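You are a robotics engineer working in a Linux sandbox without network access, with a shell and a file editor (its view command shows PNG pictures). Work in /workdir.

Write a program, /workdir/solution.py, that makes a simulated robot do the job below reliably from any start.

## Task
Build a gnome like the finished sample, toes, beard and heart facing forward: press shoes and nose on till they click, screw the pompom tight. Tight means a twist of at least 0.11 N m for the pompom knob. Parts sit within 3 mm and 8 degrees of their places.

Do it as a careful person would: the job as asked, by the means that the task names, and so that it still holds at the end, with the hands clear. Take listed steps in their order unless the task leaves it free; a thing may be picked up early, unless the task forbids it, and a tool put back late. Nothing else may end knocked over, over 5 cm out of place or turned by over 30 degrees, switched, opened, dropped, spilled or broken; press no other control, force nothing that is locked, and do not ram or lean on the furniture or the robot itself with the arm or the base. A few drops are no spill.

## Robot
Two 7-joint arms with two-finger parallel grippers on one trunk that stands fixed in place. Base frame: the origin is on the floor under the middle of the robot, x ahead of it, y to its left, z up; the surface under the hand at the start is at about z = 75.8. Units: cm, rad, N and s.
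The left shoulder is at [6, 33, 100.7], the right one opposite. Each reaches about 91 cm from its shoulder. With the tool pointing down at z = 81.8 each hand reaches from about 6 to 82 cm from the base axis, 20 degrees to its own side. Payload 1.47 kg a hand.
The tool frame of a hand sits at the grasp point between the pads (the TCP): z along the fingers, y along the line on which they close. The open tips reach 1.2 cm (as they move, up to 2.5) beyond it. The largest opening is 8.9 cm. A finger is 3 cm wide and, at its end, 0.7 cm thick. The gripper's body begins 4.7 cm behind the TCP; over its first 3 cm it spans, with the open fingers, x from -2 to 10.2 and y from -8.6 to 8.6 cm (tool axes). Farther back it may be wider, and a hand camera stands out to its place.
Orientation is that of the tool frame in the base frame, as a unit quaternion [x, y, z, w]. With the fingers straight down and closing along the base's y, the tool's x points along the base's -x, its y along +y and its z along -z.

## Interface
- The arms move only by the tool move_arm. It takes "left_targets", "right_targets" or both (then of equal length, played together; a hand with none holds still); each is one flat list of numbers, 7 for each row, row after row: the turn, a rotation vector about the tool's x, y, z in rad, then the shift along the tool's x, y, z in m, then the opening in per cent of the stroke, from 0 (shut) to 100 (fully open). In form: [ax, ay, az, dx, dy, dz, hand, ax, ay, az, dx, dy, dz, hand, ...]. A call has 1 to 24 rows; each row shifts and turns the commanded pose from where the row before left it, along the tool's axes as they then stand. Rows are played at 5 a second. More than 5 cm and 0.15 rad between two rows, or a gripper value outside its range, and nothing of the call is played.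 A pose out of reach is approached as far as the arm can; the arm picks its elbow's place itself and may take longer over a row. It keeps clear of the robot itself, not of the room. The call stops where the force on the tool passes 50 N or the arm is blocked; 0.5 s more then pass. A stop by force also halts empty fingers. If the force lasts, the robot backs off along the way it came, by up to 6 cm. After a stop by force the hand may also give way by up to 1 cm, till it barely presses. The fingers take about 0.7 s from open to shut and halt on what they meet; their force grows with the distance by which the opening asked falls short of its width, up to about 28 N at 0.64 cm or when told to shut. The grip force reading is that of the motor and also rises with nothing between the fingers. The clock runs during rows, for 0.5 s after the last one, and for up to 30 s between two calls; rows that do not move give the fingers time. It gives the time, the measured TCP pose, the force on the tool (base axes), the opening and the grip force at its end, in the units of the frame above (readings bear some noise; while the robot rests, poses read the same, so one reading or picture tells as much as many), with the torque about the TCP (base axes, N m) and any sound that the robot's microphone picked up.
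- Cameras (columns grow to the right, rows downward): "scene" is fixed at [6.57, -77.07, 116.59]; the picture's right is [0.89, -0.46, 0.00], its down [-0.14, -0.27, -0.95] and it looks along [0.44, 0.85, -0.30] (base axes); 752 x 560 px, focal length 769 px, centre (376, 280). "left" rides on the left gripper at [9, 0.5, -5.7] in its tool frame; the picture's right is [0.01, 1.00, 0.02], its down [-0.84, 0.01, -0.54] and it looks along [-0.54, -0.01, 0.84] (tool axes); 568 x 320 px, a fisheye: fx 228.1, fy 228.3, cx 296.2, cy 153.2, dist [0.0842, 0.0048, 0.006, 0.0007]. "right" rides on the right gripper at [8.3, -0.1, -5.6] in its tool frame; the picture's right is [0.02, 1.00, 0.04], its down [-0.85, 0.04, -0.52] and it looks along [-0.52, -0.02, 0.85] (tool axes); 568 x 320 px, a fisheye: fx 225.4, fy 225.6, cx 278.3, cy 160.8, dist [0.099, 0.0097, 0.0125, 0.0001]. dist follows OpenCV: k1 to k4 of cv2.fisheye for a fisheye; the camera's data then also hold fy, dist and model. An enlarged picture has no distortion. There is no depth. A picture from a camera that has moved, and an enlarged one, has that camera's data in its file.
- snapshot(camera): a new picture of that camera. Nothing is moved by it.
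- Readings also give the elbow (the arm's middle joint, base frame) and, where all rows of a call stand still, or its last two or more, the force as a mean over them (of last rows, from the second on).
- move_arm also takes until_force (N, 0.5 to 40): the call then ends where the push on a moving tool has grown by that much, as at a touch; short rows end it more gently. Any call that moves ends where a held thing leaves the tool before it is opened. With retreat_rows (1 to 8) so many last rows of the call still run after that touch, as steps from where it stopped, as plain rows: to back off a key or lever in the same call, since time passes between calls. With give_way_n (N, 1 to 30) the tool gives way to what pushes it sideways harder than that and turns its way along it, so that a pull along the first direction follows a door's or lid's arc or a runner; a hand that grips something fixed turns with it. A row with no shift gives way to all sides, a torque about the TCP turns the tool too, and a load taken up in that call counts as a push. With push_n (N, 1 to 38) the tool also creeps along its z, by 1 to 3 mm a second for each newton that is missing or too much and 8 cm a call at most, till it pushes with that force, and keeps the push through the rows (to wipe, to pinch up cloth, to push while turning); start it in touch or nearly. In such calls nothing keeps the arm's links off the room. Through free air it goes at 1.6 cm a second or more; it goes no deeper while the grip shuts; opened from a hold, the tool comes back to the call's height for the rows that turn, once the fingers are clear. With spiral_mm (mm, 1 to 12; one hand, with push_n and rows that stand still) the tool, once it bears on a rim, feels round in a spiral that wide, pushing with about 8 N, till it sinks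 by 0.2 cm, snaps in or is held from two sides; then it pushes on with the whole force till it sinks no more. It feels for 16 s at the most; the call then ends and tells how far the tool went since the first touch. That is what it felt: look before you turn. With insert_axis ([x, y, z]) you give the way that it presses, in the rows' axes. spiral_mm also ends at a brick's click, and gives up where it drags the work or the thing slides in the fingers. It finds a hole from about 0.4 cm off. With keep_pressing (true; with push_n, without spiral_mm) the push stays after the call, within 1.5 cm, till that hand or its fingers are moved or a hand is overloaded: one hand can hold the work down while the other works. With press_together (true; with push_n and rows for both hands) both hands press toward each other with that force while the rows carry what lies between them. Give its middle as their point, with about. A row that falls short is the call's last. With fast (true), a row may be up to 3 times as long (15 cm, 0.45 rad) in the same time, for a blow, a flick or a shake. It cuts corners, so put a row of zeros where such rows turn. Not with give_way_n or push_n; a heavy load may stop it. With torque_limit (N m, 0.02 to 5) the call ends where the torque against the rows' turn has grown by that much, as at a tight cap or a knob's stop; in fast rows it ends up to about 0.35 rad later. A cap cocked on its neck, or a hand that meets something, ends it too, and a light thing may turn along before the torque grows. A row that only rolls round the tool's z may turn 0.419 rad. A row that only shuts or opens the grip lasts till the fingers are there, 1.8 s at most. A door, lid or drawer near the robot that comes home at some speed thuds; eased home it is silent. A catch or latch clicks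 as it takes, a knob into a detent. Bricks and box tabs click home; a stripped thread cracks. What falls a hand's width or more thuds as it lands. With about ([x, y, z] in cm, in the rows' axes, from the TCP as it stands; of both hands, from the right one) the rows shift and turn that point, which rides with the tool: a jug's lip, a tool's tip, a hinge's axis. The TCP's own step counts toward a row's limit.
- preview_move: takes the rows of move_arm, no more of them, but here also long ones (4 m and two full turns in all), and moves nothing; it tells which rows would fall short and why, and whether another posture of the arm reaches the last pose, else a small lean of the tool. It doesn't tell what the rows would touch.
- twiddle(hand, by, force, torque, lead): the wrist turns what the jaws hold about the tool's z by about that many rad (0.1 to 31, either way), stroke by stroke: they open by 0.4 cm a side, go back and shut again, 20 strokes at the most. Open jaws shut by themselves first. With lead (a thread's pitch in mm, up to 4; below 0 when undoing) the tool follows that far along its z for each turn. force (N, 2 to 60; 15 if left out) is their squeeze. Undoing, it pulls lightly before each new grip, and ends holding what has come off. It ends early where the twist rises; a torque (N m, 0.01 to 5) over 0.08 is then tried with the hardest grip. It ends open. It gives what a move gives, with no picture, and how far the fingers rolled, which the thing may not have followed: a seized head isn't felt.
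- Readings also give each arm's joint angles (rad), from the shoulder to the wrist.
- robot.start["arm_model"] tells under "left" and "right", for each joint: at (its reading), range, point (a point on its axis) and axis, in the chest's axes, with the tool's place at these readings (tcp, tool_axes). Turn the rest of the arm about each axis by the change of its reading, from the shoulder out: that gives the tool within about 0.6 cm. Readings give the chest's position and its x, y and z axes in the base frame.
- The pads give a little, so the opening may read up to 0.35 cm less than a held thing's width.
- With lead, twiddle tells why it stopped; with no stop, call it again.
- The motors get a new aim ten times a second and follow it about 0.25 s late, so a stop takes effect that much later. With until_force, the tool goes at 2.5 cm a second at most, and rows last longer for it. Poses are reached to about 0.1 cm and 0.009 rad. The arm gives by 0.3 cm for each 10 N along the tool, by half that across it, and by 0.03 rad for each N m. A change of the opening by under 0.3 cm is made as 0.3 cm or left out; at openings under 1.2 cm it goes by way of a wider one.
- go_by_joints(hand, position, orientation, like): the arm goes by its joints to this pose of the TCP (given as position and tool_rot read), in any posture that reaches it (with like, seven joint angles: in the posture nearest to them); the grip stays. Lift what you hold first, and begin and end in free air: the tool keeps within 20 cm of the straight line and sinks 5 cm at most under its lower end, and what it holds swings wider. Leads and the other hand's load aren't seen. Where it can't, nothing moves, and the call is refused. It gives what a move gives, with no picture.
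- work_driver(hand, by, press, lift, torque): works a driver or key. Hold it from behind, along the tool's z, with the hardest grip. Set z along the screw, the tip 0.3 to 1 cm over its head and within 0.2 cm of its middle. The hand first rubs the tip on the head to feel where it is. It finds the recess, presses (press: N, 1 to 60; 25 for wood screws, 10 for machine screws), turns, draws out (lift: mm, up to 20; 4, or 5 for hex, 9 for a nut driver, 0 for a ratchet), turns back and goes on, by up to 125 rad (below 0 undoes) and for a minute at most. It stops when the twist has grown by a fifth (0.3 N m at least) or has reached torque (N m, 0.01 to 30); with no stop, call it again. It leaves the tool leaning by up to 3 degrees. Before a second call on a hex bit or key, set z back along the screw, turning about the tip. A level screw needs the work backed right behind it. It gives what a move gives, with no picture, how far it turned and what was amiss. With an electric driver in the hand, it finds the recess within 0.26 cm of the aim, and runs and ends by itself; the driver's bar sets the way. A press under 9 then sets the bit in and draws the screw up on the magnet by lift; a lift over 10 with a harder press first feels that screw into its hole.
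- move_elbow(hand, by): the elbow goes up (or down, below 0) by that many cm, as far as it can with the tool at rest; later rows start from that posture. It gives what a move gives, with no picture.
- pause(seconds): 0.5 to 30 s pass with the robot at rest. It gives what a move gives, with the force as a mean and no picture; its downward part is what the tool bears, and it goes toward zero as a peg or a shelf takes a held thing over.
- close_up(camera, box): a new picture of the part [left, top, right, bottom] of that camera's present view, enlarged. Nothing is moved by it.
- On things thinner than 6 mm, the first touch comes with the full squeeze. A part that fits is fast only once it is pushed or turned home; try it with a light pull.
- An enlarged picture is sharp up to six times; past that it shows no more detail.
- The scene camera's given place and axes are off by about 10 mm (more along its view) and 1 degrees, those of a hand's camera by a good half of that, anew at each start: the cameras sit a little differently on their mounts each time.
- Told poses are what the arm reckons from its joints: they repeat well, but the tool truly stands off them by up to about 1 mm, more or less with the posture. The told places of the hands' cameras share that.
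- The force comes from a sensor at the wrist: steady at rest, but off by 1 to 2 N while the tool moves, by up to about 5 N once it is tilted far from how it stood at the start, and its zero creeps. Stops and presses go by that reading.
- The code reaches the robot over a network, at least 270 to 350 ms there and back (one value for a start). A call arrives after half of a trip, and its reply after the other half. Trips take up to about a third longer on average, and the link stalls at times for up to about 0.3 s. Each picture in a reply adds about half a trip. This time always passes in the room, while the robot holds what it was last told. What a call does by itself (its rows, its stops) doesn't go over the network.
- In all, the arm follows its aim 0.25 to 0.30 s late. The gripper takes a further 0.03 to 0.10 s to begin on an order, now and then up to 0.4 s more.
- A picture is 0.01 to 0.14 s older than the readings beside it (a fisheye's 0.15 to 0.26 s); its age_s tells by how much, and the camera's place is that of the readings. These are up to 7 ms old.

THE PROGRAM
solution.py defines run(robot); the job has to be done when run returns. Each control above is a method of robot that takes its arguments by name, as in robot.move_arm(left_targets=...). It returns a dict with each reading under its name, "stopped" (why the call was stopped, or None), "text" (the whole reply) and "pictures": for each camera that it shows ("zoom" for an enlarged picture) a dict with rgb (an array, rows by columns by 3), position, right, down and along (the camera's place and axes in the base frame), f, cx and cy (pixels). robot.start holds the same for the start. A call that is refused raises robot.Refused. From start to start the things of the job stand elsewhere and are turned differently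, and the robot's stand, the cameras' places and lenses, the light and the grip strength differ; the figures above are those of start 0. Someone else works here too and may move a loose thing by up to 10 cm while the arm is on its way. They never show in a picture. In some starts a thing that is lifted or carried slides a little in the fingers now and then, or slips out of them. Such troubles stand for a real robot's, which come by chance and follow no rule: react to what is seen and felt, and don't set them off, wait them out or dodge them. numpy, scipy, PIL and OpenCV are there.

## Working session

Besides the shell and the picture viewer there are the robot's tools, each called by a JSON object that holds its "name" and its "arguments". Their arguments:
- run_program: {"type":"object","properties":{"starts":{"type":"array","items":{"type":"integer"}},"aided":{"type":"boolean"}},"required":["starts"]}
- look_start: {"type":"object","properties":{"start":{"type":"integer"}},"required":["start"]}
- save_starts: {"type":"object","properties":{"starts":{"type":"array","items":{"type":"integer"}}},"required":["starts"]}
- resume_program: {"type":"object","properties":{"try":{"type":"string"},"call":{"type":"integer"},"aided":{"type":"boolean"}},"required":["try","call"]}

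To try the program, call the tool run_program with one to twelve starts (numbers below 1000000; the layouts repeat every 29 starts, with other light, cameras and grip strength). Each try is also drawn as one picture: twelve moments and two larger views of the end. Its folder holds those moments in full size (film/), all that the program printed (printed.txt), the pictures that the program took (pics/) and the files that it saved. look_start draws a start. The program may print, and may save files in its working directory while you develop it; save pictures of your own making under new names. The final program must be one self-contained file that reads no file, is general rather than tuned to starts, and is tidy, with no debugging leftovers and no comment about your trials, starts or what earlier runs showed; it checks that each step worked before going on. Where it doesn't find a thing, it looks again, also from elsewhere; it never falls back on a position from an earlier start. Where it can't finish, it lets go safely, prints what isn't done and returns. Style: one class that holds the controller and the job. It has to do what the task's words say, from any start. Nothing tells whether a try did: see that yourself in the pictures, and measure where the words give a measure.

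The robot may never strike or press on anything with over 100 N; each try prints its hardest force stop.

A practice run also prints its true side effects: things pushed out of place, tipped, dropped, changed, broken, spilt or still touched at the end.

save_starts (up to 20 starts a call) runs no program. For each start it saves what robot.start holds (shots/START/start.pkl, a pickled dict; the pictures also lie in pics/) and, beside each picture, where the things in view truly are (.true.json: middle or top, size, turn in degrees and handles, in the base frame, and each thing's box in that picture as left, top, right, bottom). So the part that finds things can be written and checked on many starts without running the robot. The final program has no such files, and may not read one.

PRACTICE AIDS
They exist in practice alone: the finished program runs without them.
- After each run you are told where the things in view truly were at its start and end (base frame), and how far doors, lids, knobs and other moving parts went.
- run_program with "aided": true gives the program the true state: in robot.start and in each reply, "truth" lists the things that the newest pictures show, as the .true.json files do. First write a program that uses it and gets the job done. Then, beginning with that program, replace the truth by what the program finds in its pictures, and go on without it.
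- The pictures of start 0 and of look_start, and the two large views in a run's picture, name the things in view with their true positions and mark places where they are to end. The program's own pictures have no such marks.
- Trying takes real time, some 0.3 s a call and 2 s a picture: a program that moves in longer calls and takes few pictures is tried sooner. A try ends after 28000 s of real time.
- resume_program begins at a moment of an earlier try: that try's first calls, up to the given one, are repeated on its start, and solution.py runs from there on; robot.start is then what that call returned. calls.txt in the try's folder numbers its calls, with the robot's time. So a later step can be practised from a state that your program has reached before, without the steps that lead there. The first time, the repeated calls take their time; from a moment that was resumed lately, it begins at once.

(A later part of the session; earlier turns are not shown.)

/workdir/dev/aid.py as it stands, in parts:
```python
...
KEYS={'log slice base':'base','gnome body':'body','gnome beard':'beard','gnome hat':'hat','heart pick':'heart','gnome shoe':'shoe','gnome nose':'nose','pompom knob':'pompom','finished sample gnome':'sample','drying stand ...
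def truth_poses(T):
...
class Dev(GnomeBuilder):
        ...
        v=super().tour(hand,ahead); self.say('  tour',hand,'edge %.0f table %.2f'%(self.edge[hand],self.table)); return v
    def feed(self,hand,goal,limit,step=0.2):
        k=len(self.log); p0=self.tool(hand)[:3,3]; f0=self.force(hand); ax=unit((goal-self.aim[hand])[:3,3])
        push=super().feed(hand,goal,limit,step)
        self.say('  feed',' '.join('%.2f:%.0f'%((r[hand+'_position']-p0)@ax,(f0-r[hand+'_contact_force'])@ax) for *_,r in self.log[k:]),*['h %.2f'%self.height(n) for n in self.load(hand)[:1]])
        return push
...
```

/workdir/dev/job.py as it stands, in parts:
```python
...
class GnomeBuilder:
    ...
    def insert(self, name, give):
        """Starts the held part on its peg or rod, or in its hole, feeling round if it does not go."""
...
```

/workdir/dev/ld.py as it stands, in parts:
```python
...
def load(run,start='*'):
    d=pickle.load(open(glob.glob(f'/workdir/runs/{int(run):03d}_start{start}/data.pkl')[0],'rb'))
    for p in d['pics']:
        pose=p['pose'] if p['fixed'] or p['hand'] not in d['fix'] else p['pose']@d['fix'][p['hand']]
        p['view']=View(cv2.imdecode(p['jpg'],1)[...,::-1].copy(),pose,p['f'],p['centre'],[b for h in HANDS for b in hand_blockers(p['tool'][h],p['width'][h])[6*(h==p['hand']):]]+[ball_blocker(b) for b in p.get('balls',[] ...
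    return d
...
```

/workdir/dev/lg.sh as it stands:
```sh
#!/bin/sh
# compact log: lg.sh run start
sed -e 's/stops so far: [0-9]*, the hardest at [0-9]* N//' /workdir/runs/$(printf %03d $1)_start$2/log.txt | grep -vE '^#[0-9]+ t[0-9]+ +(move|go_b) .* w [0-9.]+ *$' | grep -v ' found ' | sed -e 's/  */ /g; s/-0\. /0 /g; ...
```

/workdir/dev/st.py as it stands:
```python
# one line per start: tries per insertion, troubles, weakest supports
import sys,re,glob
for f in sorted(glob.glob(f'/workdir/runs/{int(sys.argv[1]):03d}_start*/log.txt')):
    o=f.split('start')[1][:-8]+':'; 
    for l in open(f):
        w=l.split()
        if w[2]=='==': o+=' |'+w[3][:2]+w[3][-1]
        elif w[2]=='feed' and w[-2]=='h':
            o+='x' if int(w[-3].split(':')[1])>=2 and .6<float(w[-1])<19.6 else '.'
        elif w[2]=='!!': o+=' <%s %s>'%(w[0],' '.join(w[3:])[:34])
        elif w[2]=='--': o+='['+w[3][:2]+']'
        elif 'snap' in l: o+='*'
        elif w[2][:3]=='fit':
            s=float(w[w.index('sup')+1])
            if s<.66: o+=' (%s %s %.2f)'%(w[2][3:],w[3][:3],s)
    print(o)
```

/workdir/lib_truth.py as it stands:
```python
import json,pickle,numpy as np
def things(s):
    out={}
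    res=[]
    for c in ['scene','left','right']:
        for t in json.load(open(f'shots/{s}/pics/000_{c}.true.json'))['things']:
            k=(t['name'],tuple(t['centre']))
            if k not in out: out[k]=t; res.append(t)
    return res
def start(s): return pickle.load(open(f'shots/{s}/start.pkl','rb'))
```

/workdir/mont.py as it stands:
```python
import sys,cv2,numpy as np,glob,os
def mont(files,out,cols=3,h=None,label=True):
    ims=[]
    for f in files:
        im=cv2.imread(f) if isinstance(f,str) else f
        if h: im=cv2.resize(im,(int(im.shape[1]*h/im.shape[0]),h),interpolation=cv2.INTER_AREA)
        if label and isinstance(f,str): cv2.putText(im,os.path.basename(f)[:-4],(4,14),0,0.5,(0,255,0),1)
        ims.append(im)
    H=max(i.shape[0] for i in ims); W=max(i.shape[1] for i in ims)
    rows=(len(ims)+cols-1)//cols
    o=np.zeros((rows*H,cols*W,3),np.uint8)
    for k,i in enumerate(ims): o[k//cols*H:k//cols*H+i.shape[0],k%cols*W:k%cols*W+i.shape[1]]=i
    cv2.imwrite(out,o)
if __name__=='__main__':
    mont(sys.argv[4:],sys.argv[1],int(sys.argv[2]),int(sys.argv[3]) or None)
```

{"name": "run_program", "arguments": {"starts": [340,345,347,348,349,350,351,352], "aided": true}}

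```text
start 340: the program crashed; ended at 246 s after 146 calls; force stops 0; side effects: none; picture: runs/033_start340/film.png
truly, at the start (base frame, cm): log slice base middle [43.8, -9.0, 86.6], turned 113.0 degrees; gnome body middle [27.5, -14.1, 79.2], turned -43.0 degrees; gnome beard middle [43.9, 21.7, 81.9], turned -66.0 degrees; gnome hat middle [45.2, -33.4, 80.3], turned -141.0 degrees; heart pick middle [39.6, 6.6, 76.5], turned -117.0 degrees; gnome shoe middle [38.5, -28.3, 77.0], turned -135.0 degrees; gnome shoe middle [33.2, -6.5, 77.0], turned 67.0 degrees; gnome nose middle [35.5, -23.5, 76.9], turned -31.0 degrees; pompom knob middle [29.4, 9.3, 77.3], turned 79.0 degrees; finished sample gnome middle [40.7, 35.2, 87.4], turned -79.0 degrees; drying stand middle [45.0, 19.5, 80.0], turned -66.0 degrees; loose rose head middle [58.2, -14.9, 78.1], turned -71.0 degrees; sample sign middle [30.2, 27.1, 77.9], turned -56.0 degrees; loose rose head middle [57.1, -24.2, 78.1], turned -92.0 degrees; small wooden heart middle [59.1, -3.9, 76.8], turned 23.0 degrees; hot glue stick middle [57.9, 4.3, 76.8], turned 139.0 degrees
truly, at the end (base frame, cm): log slice base middle [43.8, -9.0, 86.6], turned 113.0 degrees; gnome body middle [27.5, -14.1, 79.2], turned -43.0 degrees; gnome beard middle [43.9, 21.7, 81.9], turned -66.0 degrees; gnome hat middle [45.2, -33.4, 80.3], turned -141.0 degrees; heart pick middle [39.6, 6.6, 76.5], turned -117.0 degrees; gnome shoe middle [38.5, -28.3, 77.0], turned -135.0 degrees; gnome shoe middle [47.8, -5.3, 79.3], turned 112.0 degrees; gnome nose middle [35.5, -23.5, 76.9], turned -31.0 degrees; pompom knob middle [29.4, 9.3, 77.3], turned 79.0 degrees; small wooden heart middle [59.1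, -3.9, 76.8], turned 23.0 degrees; loose rose head middle [58.2, -14.9, 78.1], turned -71.0 degrees; hot glue stick middle [57.9, 4.3, 76.8], turned 139.0 degrees; small wooden heart middle [66.3, -6.3, 76.8], turned 131.0 degrees; loose rose head middle [57.1, -24.2, 78.1], turned -92.0 degrees; drying stand middle [45.0, 19.5, 80.0], turned -66.0 degrees; hot glue stick middle [61.2, 14.7, 76.8], turned 84.0 degrees
truly, parts that move: heat tool switch slides from 0 (shut) to 13 (open) mm: -0 at the start, -0 to -0 on the way, -0 at the end
Traceback (most recent call last):
  File "solution.py", line 1869, in run
    try: c.build()
         ~~~~~~~^^
  File "solution.py", line 1750, in build
    self.install(name)
    ~~~~~~~~~~~~^^^^^^
  File "solution.py", line 1839, in install
    try: super().install(name)
         ~~~~~~~~~~~~~~~^^^^^^
  File "solution.py", line 1702, in install
    (self.press if name in CLICKING else self.lower)(name, give)
    ~~~~~~~~~~~~~~~~~~~~~~~~~~~~~~~~~~~~~~~~~~~~~~~~^^^^^^^^^^^^
  File "solution.py", line 1561, in press
    self.push_home(name, hand)
    ~~~~~~~~~~~~~~^^^^^^^^^^^^
  File "solution.py", line 1853, in push_home
    def push_home(self,name,h): super().push_home(name,h); self.say('-- push lean %.0f'%np.degrees(np.arcsin(-self.pose(name)[:3,2]@self.aim[h][:3,0])))
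                                ~~~~~~~~~~~~~~~~~^^^^^^^^
  File "solution.py", line 1548, in push_home
    self.feed(hand, shifted(self.aim[hand], -5.2 * axis), 36, 0.3, 1.1)
    ~~~~~~~~~^^^^^^^^^^^^^^^^^^^^^^^^^^^^^^^^^^^^^^^^^^^^^^^^^^^^^^^^^^
TypeError: Dev.feed() takes from 4 to 5 positional arguments but 6 were given

start 345: the program crashed; ended at 340 s after 203 calls; force stops 0; side effects: none; picture: runs/033_start345/film.png
truly, at the start (base frame, cm): log slice base middle [51.9, -18.1, 87.6], turned -99.0 degrees; gnome body middle [38.1, -40.5, 80.1], turned 11.0 degrees; gnome beard middle [59.0, 9.0, 82.8], turned -104.0 degrees; gnome hat middle [52.2, -35.2, 81.3], turned -93.0 degrees; heart pick middle [43.5, -1.9, 77.4], turned 149.0 degrees; gnome shoe middle [43.1, -24.0, 77.9], turned -51.0 degrees; gnome shoe middle [48.1, 7.2, 77.9], turned -178.0 degrees; gnome nose middle [40.7, -34.5, 77.9], turned 79.0 degrees; pompom knob middle [39.4, -13.1, 78.2], turned 165.0 degrees; sample sign middle [46.8, 17.6, 78.8], turned -113.0 degrees; finished sample gnome middle [63.3, 22.8, 88.4], turned -102.0 degrees; drying stand middle [58.5, 6.6, 80.9], turned -104.0 degrees; loose rose head middle [60.1, -39.7, 79.0], turned -85.0 degrees; loose rose head middle [69.7, -28.2, 79.0], turned -68.0 degrees; small wooden heart middle [71.4, -18.3, 77.7], turned 40.0 degrees; pliers middle [73.0, 4.0, 77.9], turned 59.0 degrees
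truly, at the end (base frame, cm): log slice base middle [51.9, -18.1, 87.6], turned -99.0 degrees; gnome body middle [38.1, -40.5, 80.1], turned 11.0 degrees; gnome beard middle [59.0, 9.0, 82.8], turned -104.0 degrees; gnome hat middle [52.2, -35.2, 81.3], turned -93.0 degrees; heart pick middle [43.5, -1.9, 77.4], turned 149.0 degrees; gnome shoe middle [43.1, -24.0, 77.9], turned -51.0 degrees; gnome shoe middle [46.5, -19.2, 80.2], turned -99.0 degrees; gnome nose middle [40.7, -34.5, 77.9], turned 79.0 degrees; pompom knob middle [39.4, -13.1, 78.2], turned 165.0 degrees; loose rose head middle [69.7, -28.2, 79.0], turned -68.0 degrees; small wooden heart middle [71.4, -18.3, 77.7], turned 40.0 degrees; loose rose head middle [60.1, -39.7, 79.0], turned -85.0 degrees; drying stand middle [58.5, 6.6, 80.9], turned -104.0 degrees; small wooden heart middle [77.3, -24.2, 77.7], turned 60.0 degrees; hot glue stick middle [76.0, -8.0, 77.7], turned 94.0 degrees; hot glue stick middle [78.6, -11.8, 77.7], turned 99.0 degrees
truly, parts that move: heat tool switch slides from 0 (shut) to 13 (open) mm: -0 at the start, -0 to -0 on the way, -0 at the end
Traceback (most recent call last):
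  File "solution.py", line 1869, in run
    try: c.build()
         ~~~~~~~^^
  File "solution.py", line 1750, in build
    self.install(name)
    ~~~~~~~~~~~~^^^^^^
  File "solution.py", line 1839, in install
    try: super().install(name)
         ~~~~~~~~~~~~~~~^^^^^^
  File "solution.py", line 1702, in install
    (self.press if name in CLICKING else self.lower)(name, give)
    ~~~~~~~~~~~~~~~~~~~~~~~~~~~~~~~~~~~~~~~~~~~~~~~~^^^^^^^^^^^^
  File "solution.py", line 1561, in press
    self.push_home(name, hand)
    ~~~~~~~~~~~~~~^^^^^^^^^^^^
  File "solution.py", line 1853, in push_home
    def push_home(self,name,h): super().push_home(name,h); self.say('-- push lean %.0f'%np.degrees(np.arcsin(-self.pose(name)[:3,2]@self.aim[h][:3,0])))
                                ~~~~~~~~~~~~~~~~~^^^^^^^^
  File "solution.py", line 1548, in push_home
    self.feed(hand, shifted(self.aim[hand], -5.2 * axis), 36, 0.3, 1.1)
    ~~~~~~~~~^^^^^^^^^^^^^^^^^^^^^^^^^^^^^^^^^^^^^^^^^^^^^^^^^^^^^^^^^^
TypeError: Dev.feed() takes from 4 to 5 positional arguments but 6 were given

start 347: the program ran to its end; ended at 1296 s after 758 calls; force stops 0; side effects: none; picture: runs/033_start347/film.png
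truly, at the start (base frame, cm): log slice base middle [56.6, 6.3, 86.1], turned -64.0 degrees; gnome body middle [54.1, -12.8, 78.6], turned 137.0 degrees; gnome beard middle [53.8, 33.5, 81.3], turned -77.0 degrees; gnome hat middle [42.4, 10.5, 79.8], turned 37.0 degrees; heart pick middle [53.8, 19.4, 75.9], turned -57.0 degrees; gnome shoe middle [37.4, 27.9, 76.4], turned 97.0 degrees; gnome shoe middle [60.2, -6.0, 76.4], turned 92.0 degrees; gnome nose middle [42.0, 18.4, 76.4], turned -150.0 degrees; pompom knob middle [48.3, -16.2, 76.7], turned -161.0 degrees; drying stand middle [54.4, 31.1, 79.4], turned -77.0 degrees; finished sample gnome middle [47.9, 47.6, 86.9], turned -64.0 degrees; sample sign middle [36.2, 44.1, 77.3], turned -44.0 degrees; pliers middle [63.6, 37.7, 76.4], turned 121.0 degrees; small wooden heart middle [68.3, 14.4, 76.2], turned 31.0 degrees; hot glue stick middle [71.6, 21.1, 76.2], turned 108.0 degrees; hot glue stick middle [71.4, 26.9, 76.2], turned 128.0 degrees
truly, at the end (base frame, cm): log slice base middle [56.7, 6.1, 86.1], turned -64.0 degrees; gnome body middle [56.8, 6.2, 80.8], turned 87.0 degrees; gnome beard middle [56.2, 5.9, 83.3], turned -64.0 degrees; gnome hat middle [56.7, 6.2, 91.1], turned 29.0 degrees; heart pick middle [58.3, 0.8, 81.9], turned 117.0 degrees; gnome shoe middle [51.2, 5.7, 78.6], turned -64.0 degrees; gnome shoe middle [52.9, 2.1, 78.6], turned -64.0 degrees; gnome nose middle [53.1, 4.4, 85.6], turned -64.0 degrees; pompom knob middle [56.8, 6.2, 96.9], turned -148.0 degrees; sample sign middle [36.2, 44.1, 77.3], turned -44.0 degrees; finished sample gnome middle [47.9, 47.6, 86.9], turned -64.0 degrees; drying stand middle [54.4, 31.1, 79.4], turned -76.0 degrees
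the gnome is built

start 348: the program crashed; ended at 468 s after 267 calls; force stops 0; side effects: none; picture: runs/033_start348/film.png
truly, at the start (base frame, cm): log slice base middle [54.8, -3.2, 86.6], turned -36.0 degrees; gnome body middle [45.9, -26.7, 79.1], turned 22.0 degrees; gnome beard middle [51.1, 24.3, 81.8], turned -86.0 degrees; gnome hat middle [40.3, -18.7, 80.2], turned 97.0 degrees; heart pick middle [41.4, 16.9, 76.4], turned -32.0 degrees; gnome shoe middle [61.8, -27.5, 76.9], turned 178.0 degrees; gnome shoe middle [31.2, 25.2, 76.9], turned -10.0 degrees; gnome nose middle [43.1, 3.6, 76.8], turned -110.0 degrees; pompom knob middle [41.3, 25.4, 77.2], turned -176.0 degrees; finished sample gnome middle [43.0, 45.6, 87.3], turned -71.0 degrees; sample sign middle [31.3, 36.0, 77.8], turned -33.0 degrees; drying stand middle [50.7, 21.9, 79.9], turned -100.0 degrees; hot glue stick middle [63.7, 23.9, 76.7], turned 120.0 degrees; pliers middle [67.0, 35.5, 76.9], turned 137.0 degrees; hot glue stick middle [65.5, 18.5, 76.7], turned 106.0 degrees; round pin dish middle [68.7, 45.1, 77.0], turned 107.0 degrees
truly, at the end (base frame, cm): log slice base middle [54.8, -3.4, 86.6], turned -36.0 degrees; gnome body middle [45.9, -26.7, 79.1], turned 22.0 degrees; gnome beard middle [51.1, 24.3, 81.8], turned -86.0 degrees; gnome hat middle [40.3, -18.7, 80.2], turned 97.0 degrees; heart pick middle [41.4, 16.9, 76.4], turned -32.0 degrees; gnome shoe middle [50.1, -6.3, 79.2], turned -35.0 degrees; gnome shoe middle [53.4, -8.7, 79.1], turned -36.0 degrees; gnome nose middle [43.1, 3.6, 76.8], turned -110.0 degrees; pompom knob middle [41.3, 25.4, 77.2], turned -176.0 degrees; small wooden heart middle [67.5, 3.7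, 76.7], turned 62.0 degrees; loose rose head middle [73.6, -12.5, 78.0], turned -147.0 degrees; loose rose head middle [76.2, 2.1, 78.0], turned -47.0 degrees; drying stand middle [50.7, 21.9, 79.9], turned -100.0 degrees; hot glue stick middle [65.5, 18.5, 76.7], turned 106.0 degrees; small wooden heart middle [74.4, 11.9, 76.7], turned 158.0 degrees; loose rose head middle [76.4, -22.6, 78.0], turned -113.0 degrees
truly, parts that move: heat tool switch slides from 0 (shut) to 13 (open) mm: -0 at the start, -0 to -0 on the way, -0 at the end
Traceback (most recent call last):
  File "solution.py", line 1869, in run
    try: c.build()
         ~~~~~~~^^
  File "solution.py", line 1750, in build
    self.install(name)
    ~~~~~~~~~~~~^^^^^^
  File "solution.py", line 1839, in install
    try: super().install(name)
         ~~~~~~~~~~~~~~~^^^^^^
  File "solution.py", line 1702, in install
    (self.press if name in CLICKING else self.lower)(name, give)
    ~~~~~~~~~~~~~~~~~~~~~~~~~~~~~~~~~~~~~~~~~~~~~~~~^^^^^^^^^^^^
  File "solution.py", line 1561, in press
    self.push_home(name, hand)
    ~~~~~~~~~~~~~~^^^^^^^^^^^^
  File "solution.py", line 1853, in push_home
    def push_home(self,name,h): super().push_home(name,h); self.say('-- push lean %.0f'%np.degrees(np.arcsin(-self.pose(name)[:3,2]@self.aim[h][:3,0])))
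                                ~~~~~~~~~~~~~~~~~^^^^^^^^
  File "solution.py", line 1548, in push_home
    self.feed(hand, shifted(self.aim[hand], -5.2 * axis), 36, 0.3, 1.1)
    ~~~~~~~~~^^^^^^^^^^^^^^^^^^^^^^^^^^^^^^^^^^^^^^^^^^^^^^^^^^^^^^^^^^
TypeError: Dev.feed() takes from 4 to 5 positional arguments but 6 were given

start 349: the program crashed; ended at 329 s after 197 calls; force stops 0; side effects: none; picture: runs/033_start349/film.png
truly, at the start (base frame, cm): log slice base middle [55.2, -9.2, 86.0], turned -81.0 degrees; gnome body middle [41.5, -38.0, 78.5], turned -20.0 degrees; gnome beard middle [57.4, 12.4, 81.2], turned -97.0 degrees; gnome hat middle [56.6, -27.3, 79.7], turned -9.0 degrees; heart pick middle [42.4, -11.0, 75.8], turned 164.0 degrees; gnome shoe middle [51.7, -22.5, 76.3], turned 14.0 degrees; gnome shoe middle [40.1, -26.8, 76.3], turned -145.0 degrees; gnome nose middle [46.5, 20.2, 76.3], turned -41.0 degrees; pompom knob middle [44.8, 9.8, 76.6], turned 40.0 degrees; drying stand middle [56.8, 9.9, 79.3], turned -105.0 degrees; sample sign middle [37.6, 32.4, 77.2], turned -87.0 degrees; finished sample gnome middle [51.9, 36.9, 86.8], turned -86.0 degrees; pliers middle [68.5, 24.5, 76.3], turned 91.0 degrees; hot glue stick middle [73.3, 8.5, 76.1], turned 117.0 degrees; small wooden heart middle [66.9, -6.5, 76.1], turned 80.0 degrees; hot glue stick middle [75.1, 1.7, 76.1], turned 94.0 degrees
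truly, at the end (base frame, cm): log slice base middle [55.2, -9.2, 86.0], turned -81.0 degrees; gnome body middle [41.5, -38.0, 78.5], turned -20.0 degrees; gnome beard middle [57.4, 12.4, 81.2], turned -97.0 degrees; gnome hat middle [56.6, -27.3, 79.7], turned -9.0 degrees; heart pick middle [42.4, -11.0, 75.8], turned 164.0 degrees; gnome shoe middle [50.4, -11.9, 78.5], turned -81.0 degrees; gnome shoe middle [49.8, -7.9, 78.6], turned -80.0 degrees; gnome nose middle [46.5, 20.2, 76.3], turned -41.0 degrees; pompom knob middle [44.8, 9.8, 76.6], turned 40.0 degrees; small wooden heart middle [66.9, -6.5, 76.1], turned 80.0 degrees; drying stand middle [56.8, 9.9, 79.3], turned -105.0 degrees; loose rose head middle [68.6, -22.7, 77.4], turned -119.0 degrees; loose rose head middle [74.6, -15.6, 77.4], turned -105.0 degrees; hot glue stick middle [75.1, 1.7, 76.1], turned 94.0 degrees; hot glue stick middle [73.3, 8.5, 76.1], turned 117.0 degrees; small wooden heart middle [80.2, -7.3, 76.1], turned 129.0 degrees
truly, parts that move: heat tool switch slides from 0 (shut) to 13 (open) mm: 0 at the start, 0 to 0 on the way, 0 at the end
Traceback (most recent call last):
  File "solution.py", line 1869, in run
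    try: c.build()
         ~~~~~~~^^
  File "solution.py", line 1750, in build
    self.install(name)
    ~~~~~~~~~~~~^^^^^^
  File "solution.py", line 1839, in install
    try: super().install(name)
         ~~~~~~~~~~~~~~~^^^^^^
  File "solution.py", line 1702, in install
    (self.press if name in CLICKING else self.lower)(name, give)
    ~~~~~~~~~~~~~~~~~~~~~~~~~~~~~~~~~~~~~~~~~~~~~~~~^^^^^^^^^^^^
  File "solution.py", line 1561, in press
    self.push_home(name, hand)
    ~~~~~~~~~~~~~~^^^^^^^^^^^^
  File "solution.py", line 1853, in push_home
    def push_home(self,name,h): super().push_home(name,h); self.say('-- push lean %.0f'%np.degrees(np.arcsin(-self.pose(name)[:3,2]@self.aim[h][:3,0])))
                                ~~~~~~~~~~~~~~~~~^^^^^^^^
  File "solution.py", line 1548, in push_home
    self.feed(hand, shifted(self.aim[hand], -5.2 * axis), 36, 0.3, 1.1)
    ~~~~~~~~~^^^^^^^^^^^^^^^^^^^^^^^^^^^^^^^^^^^^^^^^^^^^^^^^^^^^^^^^^^
TypeError: Dev.feed() takes from 4 to 5 positional arguments but 6 were given

start 350: the program ran to its end; ended at 1369 s after 822 calls; force stops 0; side effects: none; picture: runs/033_start350/film.png
truly, at the start (base frame, cm): log slice base middle [42.3, -12.8, 86.3], turned -85.0 degrees; gnome body middle [38.8, 5.2, 78.9], turned 128.0 degrees; gnome beard middle [50.9, 11.0, 81.5], turned -97.0 degrees; gnome hat middle [33.6, -27.9, 80.0], turned 123.0 degrees; heart pick middle [45.6, -1.1, 76.2], turned -105.0 degrees; gnome shoe middle [27.4, -34.6, 76.6], turned -170.0 degrees; gnome shoe middle [40.4, 10.8, 76.6], turned -115.0 degrees; gnome nose middle [30.5, -12.7, 76.6], turned 82.0 degrees; pompom knob middle [31.8, -4.9, 76.9], turned -105.0 degrees; finished sample gnome middle [51.7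, 26.8, 87.1], turned -86.0 degrees; drying stand middle [50.7, 8.5, 79.7], turned -97.0 degrees; sample sign middle [39.4, 30.2, 77.6], turned -84.0 degrees; pliers middle [63.5, 9.0, 76.6], turned 119.0 degrees; loose rose head middle [57.4, -24.2, 77.8], turned -49.0 degrees; hot glue stick middle [65.1, -1.4, 76.4], turned 91.0 degrees; small wooden heart middle [60.0, -11.0, 76.5], turned 84.0 degrees
truly, at the end (base frame, cm): log slice base middle [42.1, -13.0, 86.3], turned -86.0 degrees; gnome body middle [42.1, -12.9, 81.1], turned -141.0 degrees; gnome beard middle [41.6, -12.8, 83.5], turned -86.0 degrees; gnome hat middle [42.2, -12.8, 91.4], turned 37.0 degrees; heart pick middle [41.4, -18.4, 82.1], turned -83.0 degrees; gnome shoe middle [37.1, -15.3, 78.8], turned -85.0 degrees; gnome shoe middle [36.8, -11.2, 78.8], turned -86.0 degrees; gnome nose middle [38.1, -13.1, 85.9], turned -86.0 degrees; pompom knob middle [42.2, -12.9, 97.1], turned -158.0 degrees; sample sign middle [39.4, 30.2, 77.6], turned -84.0 degrees; spare floral wire middle [46.3, -51.1, 75.9]; finished sample gnome middle [51.7, 26.8, 87.1], turned -86.0 degrees; heat tool switch middle [57.2, 54.6, 81.1], slid to -0.0 (shut 0.0, open 1.3); craft heat tool middle [58.6, 52.0, 78.3], turned -62.0 degrees
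truly, parts that move: heat tool switch slides from 0 (shut) to 13 (open) mm: -0 at the start, -0 to -0 on the way, -0 at the end
the gnome is built

start 351: the program crashed; ended at 633 s after 365 calls; force stops 0; side effects: gnome beard is still touched; picture: runs/033_start351/film.png
truly, at the start (base frame, cm): log slice base middle [52.0, 0.5, 86.6], turned 177.0 degrees; gnome body middle [57.9, -19.8, 79.2], turned -67.0 degrees; gnome beard middle [48.1, 25.4, 81.9], turned -78.0 degrees; gnome hat middle [59.9, -11.0, 80.3], turned 120.0 degrees; heart pick middle [51.8, 12.8, 76.5], turned -69.0 degrees; gnome shoe middle [40.4, 10.7, 77.0], turned -92.0 degrees; gnome shoe middle [43.5, -21.2, 77.0], turned -99.0 degrees; gnome nose middle [35.7, 8.7, 76.9], turned -88.0 degrees; pompom knob middle [36.0, 25.5, 77.3], turned -22.0 degrees; finished sample gnome middle [45.3, 38.9, 87.4], turned -64.0 degrees; drying stand middle [48.6, 23.0, 80.0], turned -78.0 degrees; pliers middle [58.6, 32.0, 77.0], turned 95.0 degrees; sample sign middle [33.0, 38.2, 77.9], turned -107.0 degrees; loose rose head middle [68.4, -16.4, 78.1], turned 80.0 degrees; hot glue stick middle [68.2, 18.9, 76.8], turned 100.0 degrees; round pin dish middle [71.1, 33.9, 77.1], turned 48.0 degrees
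truly, at the end (base frame, cm): log slice base middle [52.0, 0.5, 86.6], turned 177.0 degrees; gnome body middle [52.1, 0.4, 81.4], turned 160.0 degrees; gnome beard middle [46.5, -17.6, 78.5], turned 150.0 degrees; gnome hat middle [59.9, -11.0, 80.3], turned 120.0 degrees; heart pick middle [51.8, 12.8, 76.5], turned -69.0 degrees; gnome shoe middle [54.3, 5.5, 79.2], turned 178.0 degrees; gnome shoe middle [50.3, 5.7, 79.2], turned 178.0 degrees; gnome nose middle [46.2, -18.1, 82.8], turned 16.0 degrees; pompom knob middle [36.0, 25.5, 77.3], turned -22.0 degrees; loose rose head middle [68.4, -16.4, 78.1], turned 80.0 degrees; small wooden heart middle [65.3, 4.5, 76.8], turned 87.0 degrees; loose rose head middle [73.8, -5.1, 78.1], turned -30.0 degrees; spare floral wire middle [68.2, -40.0, 76.3]; loose rose head middle [76.5, -23.2, 78.1], turned 173.0 degrees; hot glue stick middle [72.2, 13.3, 76.8], turned 105.0 degrees; drying stand middle [48.6, 23.0, 80.0], turned -78.0 degrees
truly, parts that move: heat tool switch slides from 0 (shut) to 13 (open) mm: -0 at the start, -0 to -0 on the way, -0 at the end
Traceback (most recent call last):
  File "solution.py", line 1869, in run
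    try: c.build()
         ~~~~~~~^^
  File "solution.py", line 1750, in build
    self.install(name)
    ~~~~~~~~~~~~^^^^^^
  File "solution.py", line 1839, in install
    try: super().install(name)
         ~~~~~~~~~~~~~~~^^^^^^
  File "solution.py", line 1702, in install
    (self.press if name in CLICKING else self.lower)(name, give)
    ~~~~~~~~~~~~~~~~~~~~~~~~~~~~~~~~~~~~~~~~~~~~~~~~^^^^^^^^^^^^
  File "solution.py", line 1561, in press
    self.push_home(name, hand)
    ~~~~~~~~~~~~~~^^^^^^^^^^^^
  File "solution.py", line 1853, in push_home
    def push_home(self,name,h): super().push_home(name,h); self.say('-- push lean %.0f'%np.degrees(np.arcsin(-self.pose(name)[:3,2]@self.aim[h][:3,0])))
                                ~~~~~~~~~~~~~~~~~^^^^^^^^
  File "solution.py", line 1548, in push_home
    self.feed(hand, shifted(self.aim[hand], -5.2 * axis), 36, 0.3, 1.1)
    ~~~~~~~~~^^^^^^^^^^^^^^^^^^^^^^^^^^^^^^^^^^^^^^^^^^^^^^^^^^^^^^^^^^
TypeError: Dev.feed() takes from 4 to 5 positional arguments but 6 were given

start 352: the program crashed; ended at 1178 s after 591 calls; force stops 0; side effects: burlap roll was pushed out of place; picture: runs/033_start352/film.png
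truly, at the start (base frame, cm): log slice base middle [38.9, -27.7, 87.3], turned -99.0 degrees; gnome body middle [43.2, -3.8, 79.9], turned -66.0 degrees; gnome beard middle [49.5, 14.5, 82.5], turned -84.0 degrees; gnome hat middle [51.6, -21.9, 81.0], turned 147.0 degrees; heart pick middle [38.1, 9.0, 77.2], turned -15.0 degrees; gnome shoe middle [50.5, -12.2, 77.6], turned -65.0 degrees; gnome shoe middle [34.6, -5.0, 77.6], turned 24.0 degrees; gnome nose middle [42.9, -10.4, 77.6], turned -51.0 degrees; pompom knob middle [35.1, -13.0, 78.0], turned -102.0 degrees; drying stand middle [49.8, 12.0, 80.7], turned -84.0 degrees; loose rose head middle [61.7, -16.7, 78.8], turned -23.0 degrees; loose rose head middle [64.9, -24.8, 78.8], turned -111.0 degrees; finished sample gnome middle [51.6, 33.8, 88.1], turned -85.0 degrees; sample sign middle [37.6, 37.2, 78.6], turned -127.0 degrees; loose rose head middle [68.7, -38.1, 78.8], turned -141.0 degrees; spare floral wire middle [62.8, -45.7, 77.0]
truly, at the end (base frame, cm): log slice base middle [40.0, -28.5, 87.3], turned -98.0 degrees; gnome body middle [43.2, -3.8, 79.9], turned -66.0 degrees; gnome beard middle [49.5, 14.5, 82.5], turned -84.0 degrees; gnome hat middle [51.6, -21.9, 81.0], turned 147.0 degrees; heart pick middle [38.1, 9.0, 77.2], turned -15.0 degrees; gnome shoe middle [34.7, -29.7, 79.8], turned -97.0 degrees; gnome shoe middle [35.3, -25.7, 80.0], turned -98.0 degrees; gnome nose middle [42.9, -10.4, 77.6], turned -51.0 degrees; pompom knob middle [35.1, -13.0, 78.0], turned -102.0 degrees; loose rose head middle [61.7, -16.7, 78.8], turned -23.0 degrees; loose rose head middle [64.9, -24.8, 78.8], turned -111.0 degrees; spare floral wire middle [62.8, -45.7, 77.0]; loose rose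 head middle [68.7, -38.1, 78.8], turned -141.0 degrees; small wooden heart middle [64.6, -4.0, 77.5], turned 72.0 degrees; small wooden heart middle [71.2, -9.2, 77.5], turned 134.0 degrees; drying stand middle [49.8, 12.0, 80.7], turned -84.0 degrees
truly, parts that move: heat tool switch slides from 0 (shut) to 13 (open) mm: 0 at the start, 0 to 0 on the way, 0 at the end
shoe2: the shoe slipped out
Traceback (most recent call last):
  File "solution.py", line 1869, in run
    try: c.build()
         ~~~~~~~^^
  File "solution.py", line 1750, in build
    self.install(name)
    ~~~~~~~~~~~~^^^^^^
  File "solution.py", line 1839, in install
    try: super().install(name)
         ~~~~~~~~~~~~~~~^^^^^^
  File "solution.py", line 1702, in install
    (self.press if name in CLICKING else self.lower)(name, give)
    ~~~~~~~~~~~~~~~~~~~~~~~~~~~~~~~~~~~~~~~~~~~~~~~~^^^^^^^^^^^^
  File "solution.py", line 1561, in press
    self.push_home(name, hand)
    ~~~~~~~~~~~~~~^^^^^^^^^^^^
  File "solution.py", line 1853, in push_home
    def push_home(self,name,h): super().push_home(name,h); self.say('-- push lean %.0f'%np.degrees(np.arcsin(-self.pose(name)[:3,2]@self.aim[h][:3,0])))
                                ~~~~~~~~~~~~~~~~~^^^^^^^^
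  File "solution.py", line 1548, in push_home
    self.feed(hand, shifted(self.aim[hand], -5.2 * axis), 36, 0.3, 1.1)
    ~~~~~~~~~^^^^^^^^^^^^^^^^^^^^^^^^^^^^^^^^^^^^^^^^^^^^^^^^^^^^^^^^^^
TypeError: Dev.feed() takes from 4 to 5 positional arguments but 6 were given
```

```bash
cd /workdir/dev && sed -i 's/def feed(self,hand,goal,limit,step=0.2):/def feed(self,hand,goal,*a):/; s/push=super().feed(hand,goal,limit,step)/push=super().feed(hand,goal,*a)/' aid.py && python st.py 33; ./lg.sh 33 352 | grep -vE '(hat|body|sample|beard|heart|pompom|nose) None' | awk '/== shoe2/{f=1} f' | cut -c1-150 | head -48
```

```text
340: |sh1x[wa] (6 sho 0.64)..
345: |sh1 (14 bas 0.00)..
347: |sh1.*. |sh2 (13 hat 0.00) (17 bas 0.00).*. |boy.. |noe..*.[se]. |bed (52 bas 0.00)x[wa].. |het[wa].. |hat.. |pomx[be][be]
348: |sh1.*. |sh2 (21 bod 0.00)..
349: |sh1.*. |sh2 (12 bod 0.55)..
350: |sh1.*. |sh2[se]. |sh2.*. |boy (31 hat 0.00).. |noe..*.[se]. |bed (63 bas 0.00).. |het[wa].. |hat.. |pomx[wa]xxxx[be][be]
351: |sh1x[wa]. (9 sho 0.61)*. |sh2 (16 hat 0.00).*. |boy (28 hat 0.00).. |noe (40 hat 0.00)...
352: |sh1.*. |sh2 (15 bas 0.65) <#167 the shoe slipped out>[ex][ex][ex][ex][ex][ex][ex][ex][ex] |sh2.
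#136 t259 == shoe2
#145 t273 fit9 shoe2 None [34.34 -4.48 76.64] -66.2 d [0.06 -0.02 0.07] [0 0 0.1] sup 0.99 len 28 err [0 -0.1 0.1] -0
#150 t282 grip l [34.58 -5.2 79.7] F [0.4, 0.2, 0.3] tw 0.01 w 2.45 G 27.6 tilt 21
#151 t282 fit10 shoe2 left [34.38 -4.48 76.62] -66.7 d [0.01 0.03 -0.02] [0 0 -0.4] sup 0.96 len 10 err [0 -0.1 0.1] 0
#153 t286 fit11 base None [39.03 -27.55 76.64] 170.8 d [0.01 -0.03 0.11] [0 0 0.] sup 0.95 len 48 err [0.1 0.1 0.1] -0
#157 t291 fit14 shoe2 left [34.85 -24.81 84.65] 168.9 d [-0.02 -0.03 -0.11] [-1.1 -1.5 -1.8] sup 0.83 len 10 err [-0.2 0.1 0.1] -2
#162 t297 fit15 base None [39.12 -27.63 76.65] 170.8 d [-0.09 0.04 0.12] [-0.1 0 -0.1] sup 0.65 len 54 err [0.2 0.1 0.1] -0
#166 t301 fit16 shoe2 left [34.95 -24.94 80.5] 171.2 d [-0.08 0 -0.04] [-0.2 -1.2 0.4] sup 0.78 len 16 err [-0.1 0.1 0.1] -1
#166 t301 fit17 base None [38.96 -27.6 76.62] 170.8 d [0.16 -0.01 -0.03] [0 0 -0.] sup 0.81 len 1 err [0.1 0.1 0] -0
#167 t304 move l [33.77 -24.52 83.3] F [0.4, 0.5, 0.4] tw 0.01 w 0.0 stopped in row 1 (left hand): the held thing left the tool; the commanded pose is
#167 t304 !! the shoe slipped out
#205 t364 tour left edge 60 table 76.62
#237 t412 tour right edge 59 table 76.62
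#237 t412 fit18 base None [40.17 -28.35 76.62] 171.9 d [-1.31 0.55 0] [-0.1 0 1.2] sup 0.85 len 167 err [0.2 0.1 0] -0
#256 t449 -- examine26 shoe2 [76.2 -44.4 77.8] False [0.6 0 1.] tilt 0 true [([34.7, -29.7, 79.8], 0), ([35.3, -25.6, 80.0], 0)]
#276 t505 -- examine27 shoe2 [67.8 0.8 77.8] False [0.6 0 1.] tilt 0 true [([34.7, -29.7, 79.8], 0), ([35.3, -25.6, 80.0], 0)]
#298 t564 -- examine28 shoe2 [88.2 26. 77.8] False [0.6 0 1.] tilt 0 true [([34.7, -29.7, 79.8], 0), ([35.3, -25.6, 80.0], 0)]
#331 t636 tour left edge 60 table 76.62
#364 t686 tour right edge 59 table 76.62
#364 t686 fit29 base None [40.15 -28.36 76.6] 171.9 d [0.01 0.01 -0.02] [-0.1 0 -0.1] sup 0.83 len 170 err [0.2 0.1 0] -0
#386 t726 -- examine37 shoe2 [64.2 -4. 77.8] False [0.6 0 1.] tilt 0 true [([34.7, -29.7, 79.8], 0), ([35.3, -25.6, 80.0], 0)]
#408 t784 -- examine38 shoe2 [99.8 17.6 77.8] False [0.6 0 1.] tilt 0 true [([34.7, -29.7, 79.8], 0), ([35.3, -25.6, 80.0], 0)]
#430 t840 -- examine39 shoe2 [92.6 23.2 77.8] False [0.6 0 1.] tilt 0 true [([34.7, -29.7, 79.8], 0), ([35.3, -25.6, 80.0], 0)]
#461 t909 tour left edge 60 table 76.62
#492 t954 tour right edge 59 table 76.62
#492 t954 fit40 base None [40.14 -28.37 76.58] 171.9 d [0.01 0.01 -0.03] [-0.1 0 0] sup 0.84 len 158 err [0.1 0.1 0] -0
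#513 t991 -- examine48 shoe2 [75.4 13.6 77.8] False [0.6 0 1.] tilt 0 true [([34.7, -29.7, 79.8], 0), ([35.3, -25.6, 80.0], 0)]
#534 t1049 -- examine49 shoe2 [91.8 -53.2 77.8] False [0.6 0 1.] tilt 0 true [([34.7, -29.7, 79.8], 0), ([35.3, -25.6, 80.0], 0)]
#555 t1106 -- examine50 shoe2 [73.4 9.2 77.8] False [0.6 0 1.] tilt 0 true [([34.7, -29.7, 79.8], 0), ([35.3, -25.6, 80.0], 0)]
#555 t1106 fit51 shoe2 base [35.9 -25.71 78.87] 161.5 d [-0.02 -0.04 0.09] [0 0 -10.3] sup 0.89 len 72 err [0 0.1 -0.1] 1
#555 t1106 == shoe2
#566 t1146 fit52 shoe2 base [35.84 -25.77 78.96] 161.3 d [0.04 0.08 0.09] [0 0 -0.2] sup 0.98 len 28 err [-0.1 0 0] 0
#570 t1152 grip l [35.18 -25.47 81.98] F [1.2, 0.0, 0.6] tw -0.00 w 2.45 G 27.7 tilt 21
#571 t1152 fit53 shoe2 left [35.84 -25.78 78.94] 160.8 d [0 0.01 -0.01] [0 0 -0.5] sup 0.83 len 10 err [-0.1 0 0] -0
#572 t1152 fit54 shoe2 left [35.84 -25.77 78.94] 160.7 d [0 0 -0.] [0 -0.1 -0.1] sup 0.85 len 10 err [-0.1 0 0] -0
#580 t1163 feed 0.01:3 0.01:6 0.02:7 0.03:9 0.04:10 0.05:13 0.05:14 h 0.14
#588 t1172 fit55 shoe2 base [35.85 -25.81 78.95] 171.5 d [0.01 0.07 0.17] [0 0 -0.4] sup 0.97 len 27 err [-0.1 0 0] -1
#591 t1177 end
```

View /workdir/runs/033_start352/film.png

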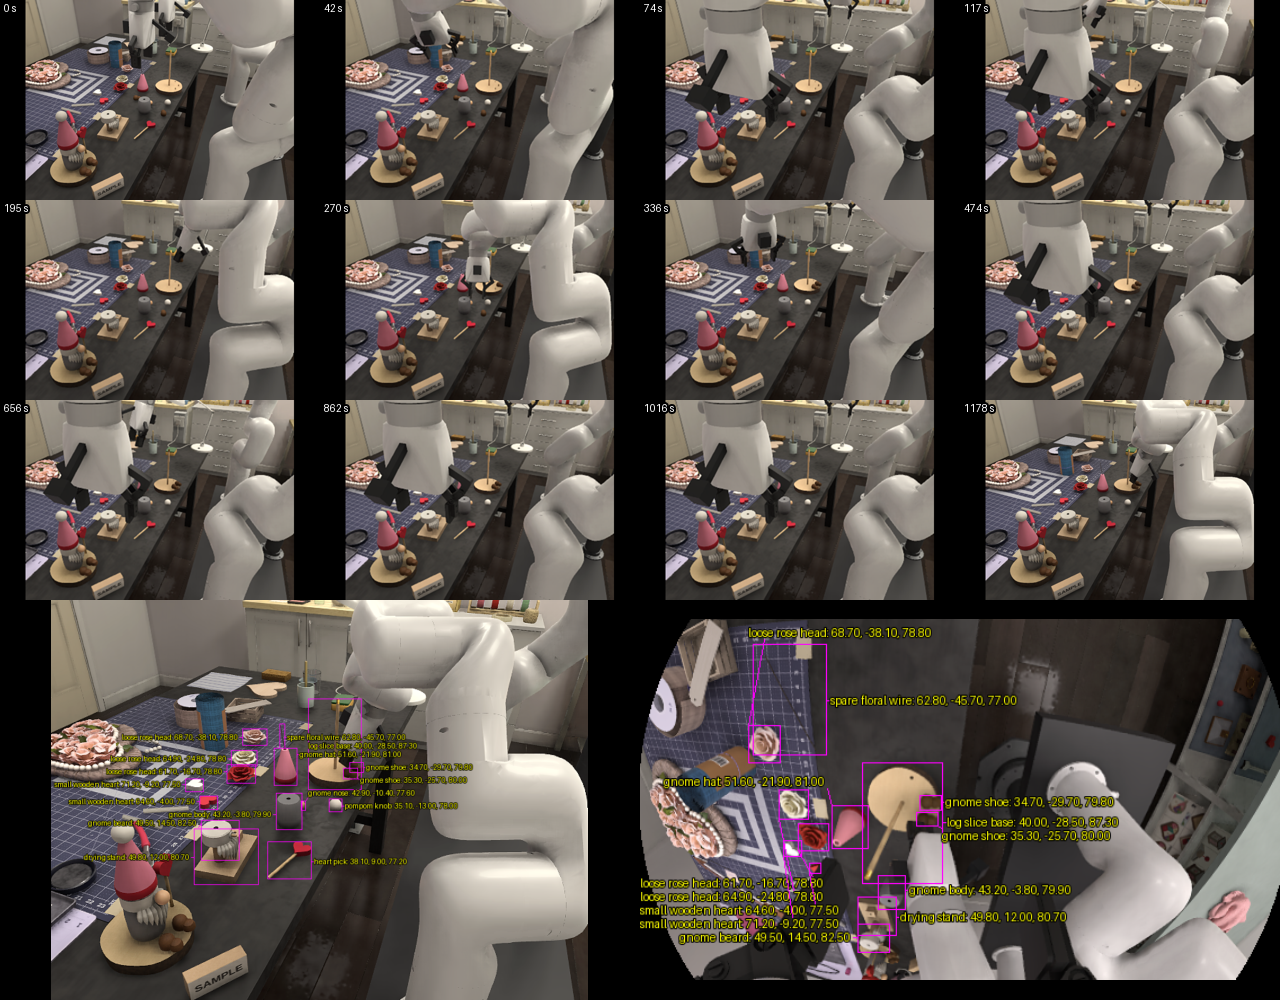

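```bash
cd /workdir/dev && cat > x1.py <<'EOF'
exec(open('ld.py').read())
import glob,json,sys,os
sys.path.insert(0,'/workdir'); os.chdir('/workdir')
from lib_truth import things
best={}
def note(T,P,s):
    pts=np.array([p[:2,3] for n,p in P.items() if n not in('sample','sign')]); H=ConvexHull(pts)
    ring=np.vstack([np.linspace(pts[a],pts[b],30) for a,b in H.simplices])
    for t in T:
        if t['name'] in KEYS or 'size' not in t: continue
        h=t['foot_top_z'][1]-P['base'][2,3]
        if h<5.5: continue
        dist=np.linalg.norm(ring-t['centre'][:2],axis=1).min()
        best.setdefault(t['name'],{})[s%29]=(round(dist),round(h),t['size'][:2],t['centre'][:2])
for s in range(29):
    try: T=things(s); note(T,truth_poses(T),s)
    except Exception as e: pass
for f in glob.glob('/workdir/runs/03[23]_start*/data.pkl')+glob.glob('/workdir/runs/026_start*/data.pkl'):
    d=pickle.load(open(f,'rb')); s=int(f.split('start')[1].split('/')[0]); P=truth_poses(things(s%29))
    for p in d['pics'][:200]: note(p['truth'] or [],P,s)
for n,v in best.items(): print(n,len(v),sorted(v.values())[:3])
EOF
python x1.py
```

```text
teal burlap roll 14 [(26, 15, [7.8, 7.8], [89.3, -40.1]), (29, 15, [7.8, 7.8], [78.9, -32.5]), (29, 15, [7.8, 7.8], [90.5, -22.4])]
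small enamel cup 14 [(27, 6, [4.3, 4.2], [65.7, 38.7]), (30, 6, [4.3, 4.2], [63.5, 57.2]), (30, 6, [4.3, 4.2], [74.1, 56.3])]
fabric rose 4 [(43, 7, [6.2, 4.0], [104.2, -10.8]), (45, 7, [6.2, 4.0], [104.1, 14.9]), (49, 7, [4.7, 5.4], [100.1, -5.7])]
burlap ribbon spool 2 [(49, 7, [12.3, 12.3], [98.2, -47.8]), (50, 7, [12.3, 12.3], [93.8, -47.8])]
```

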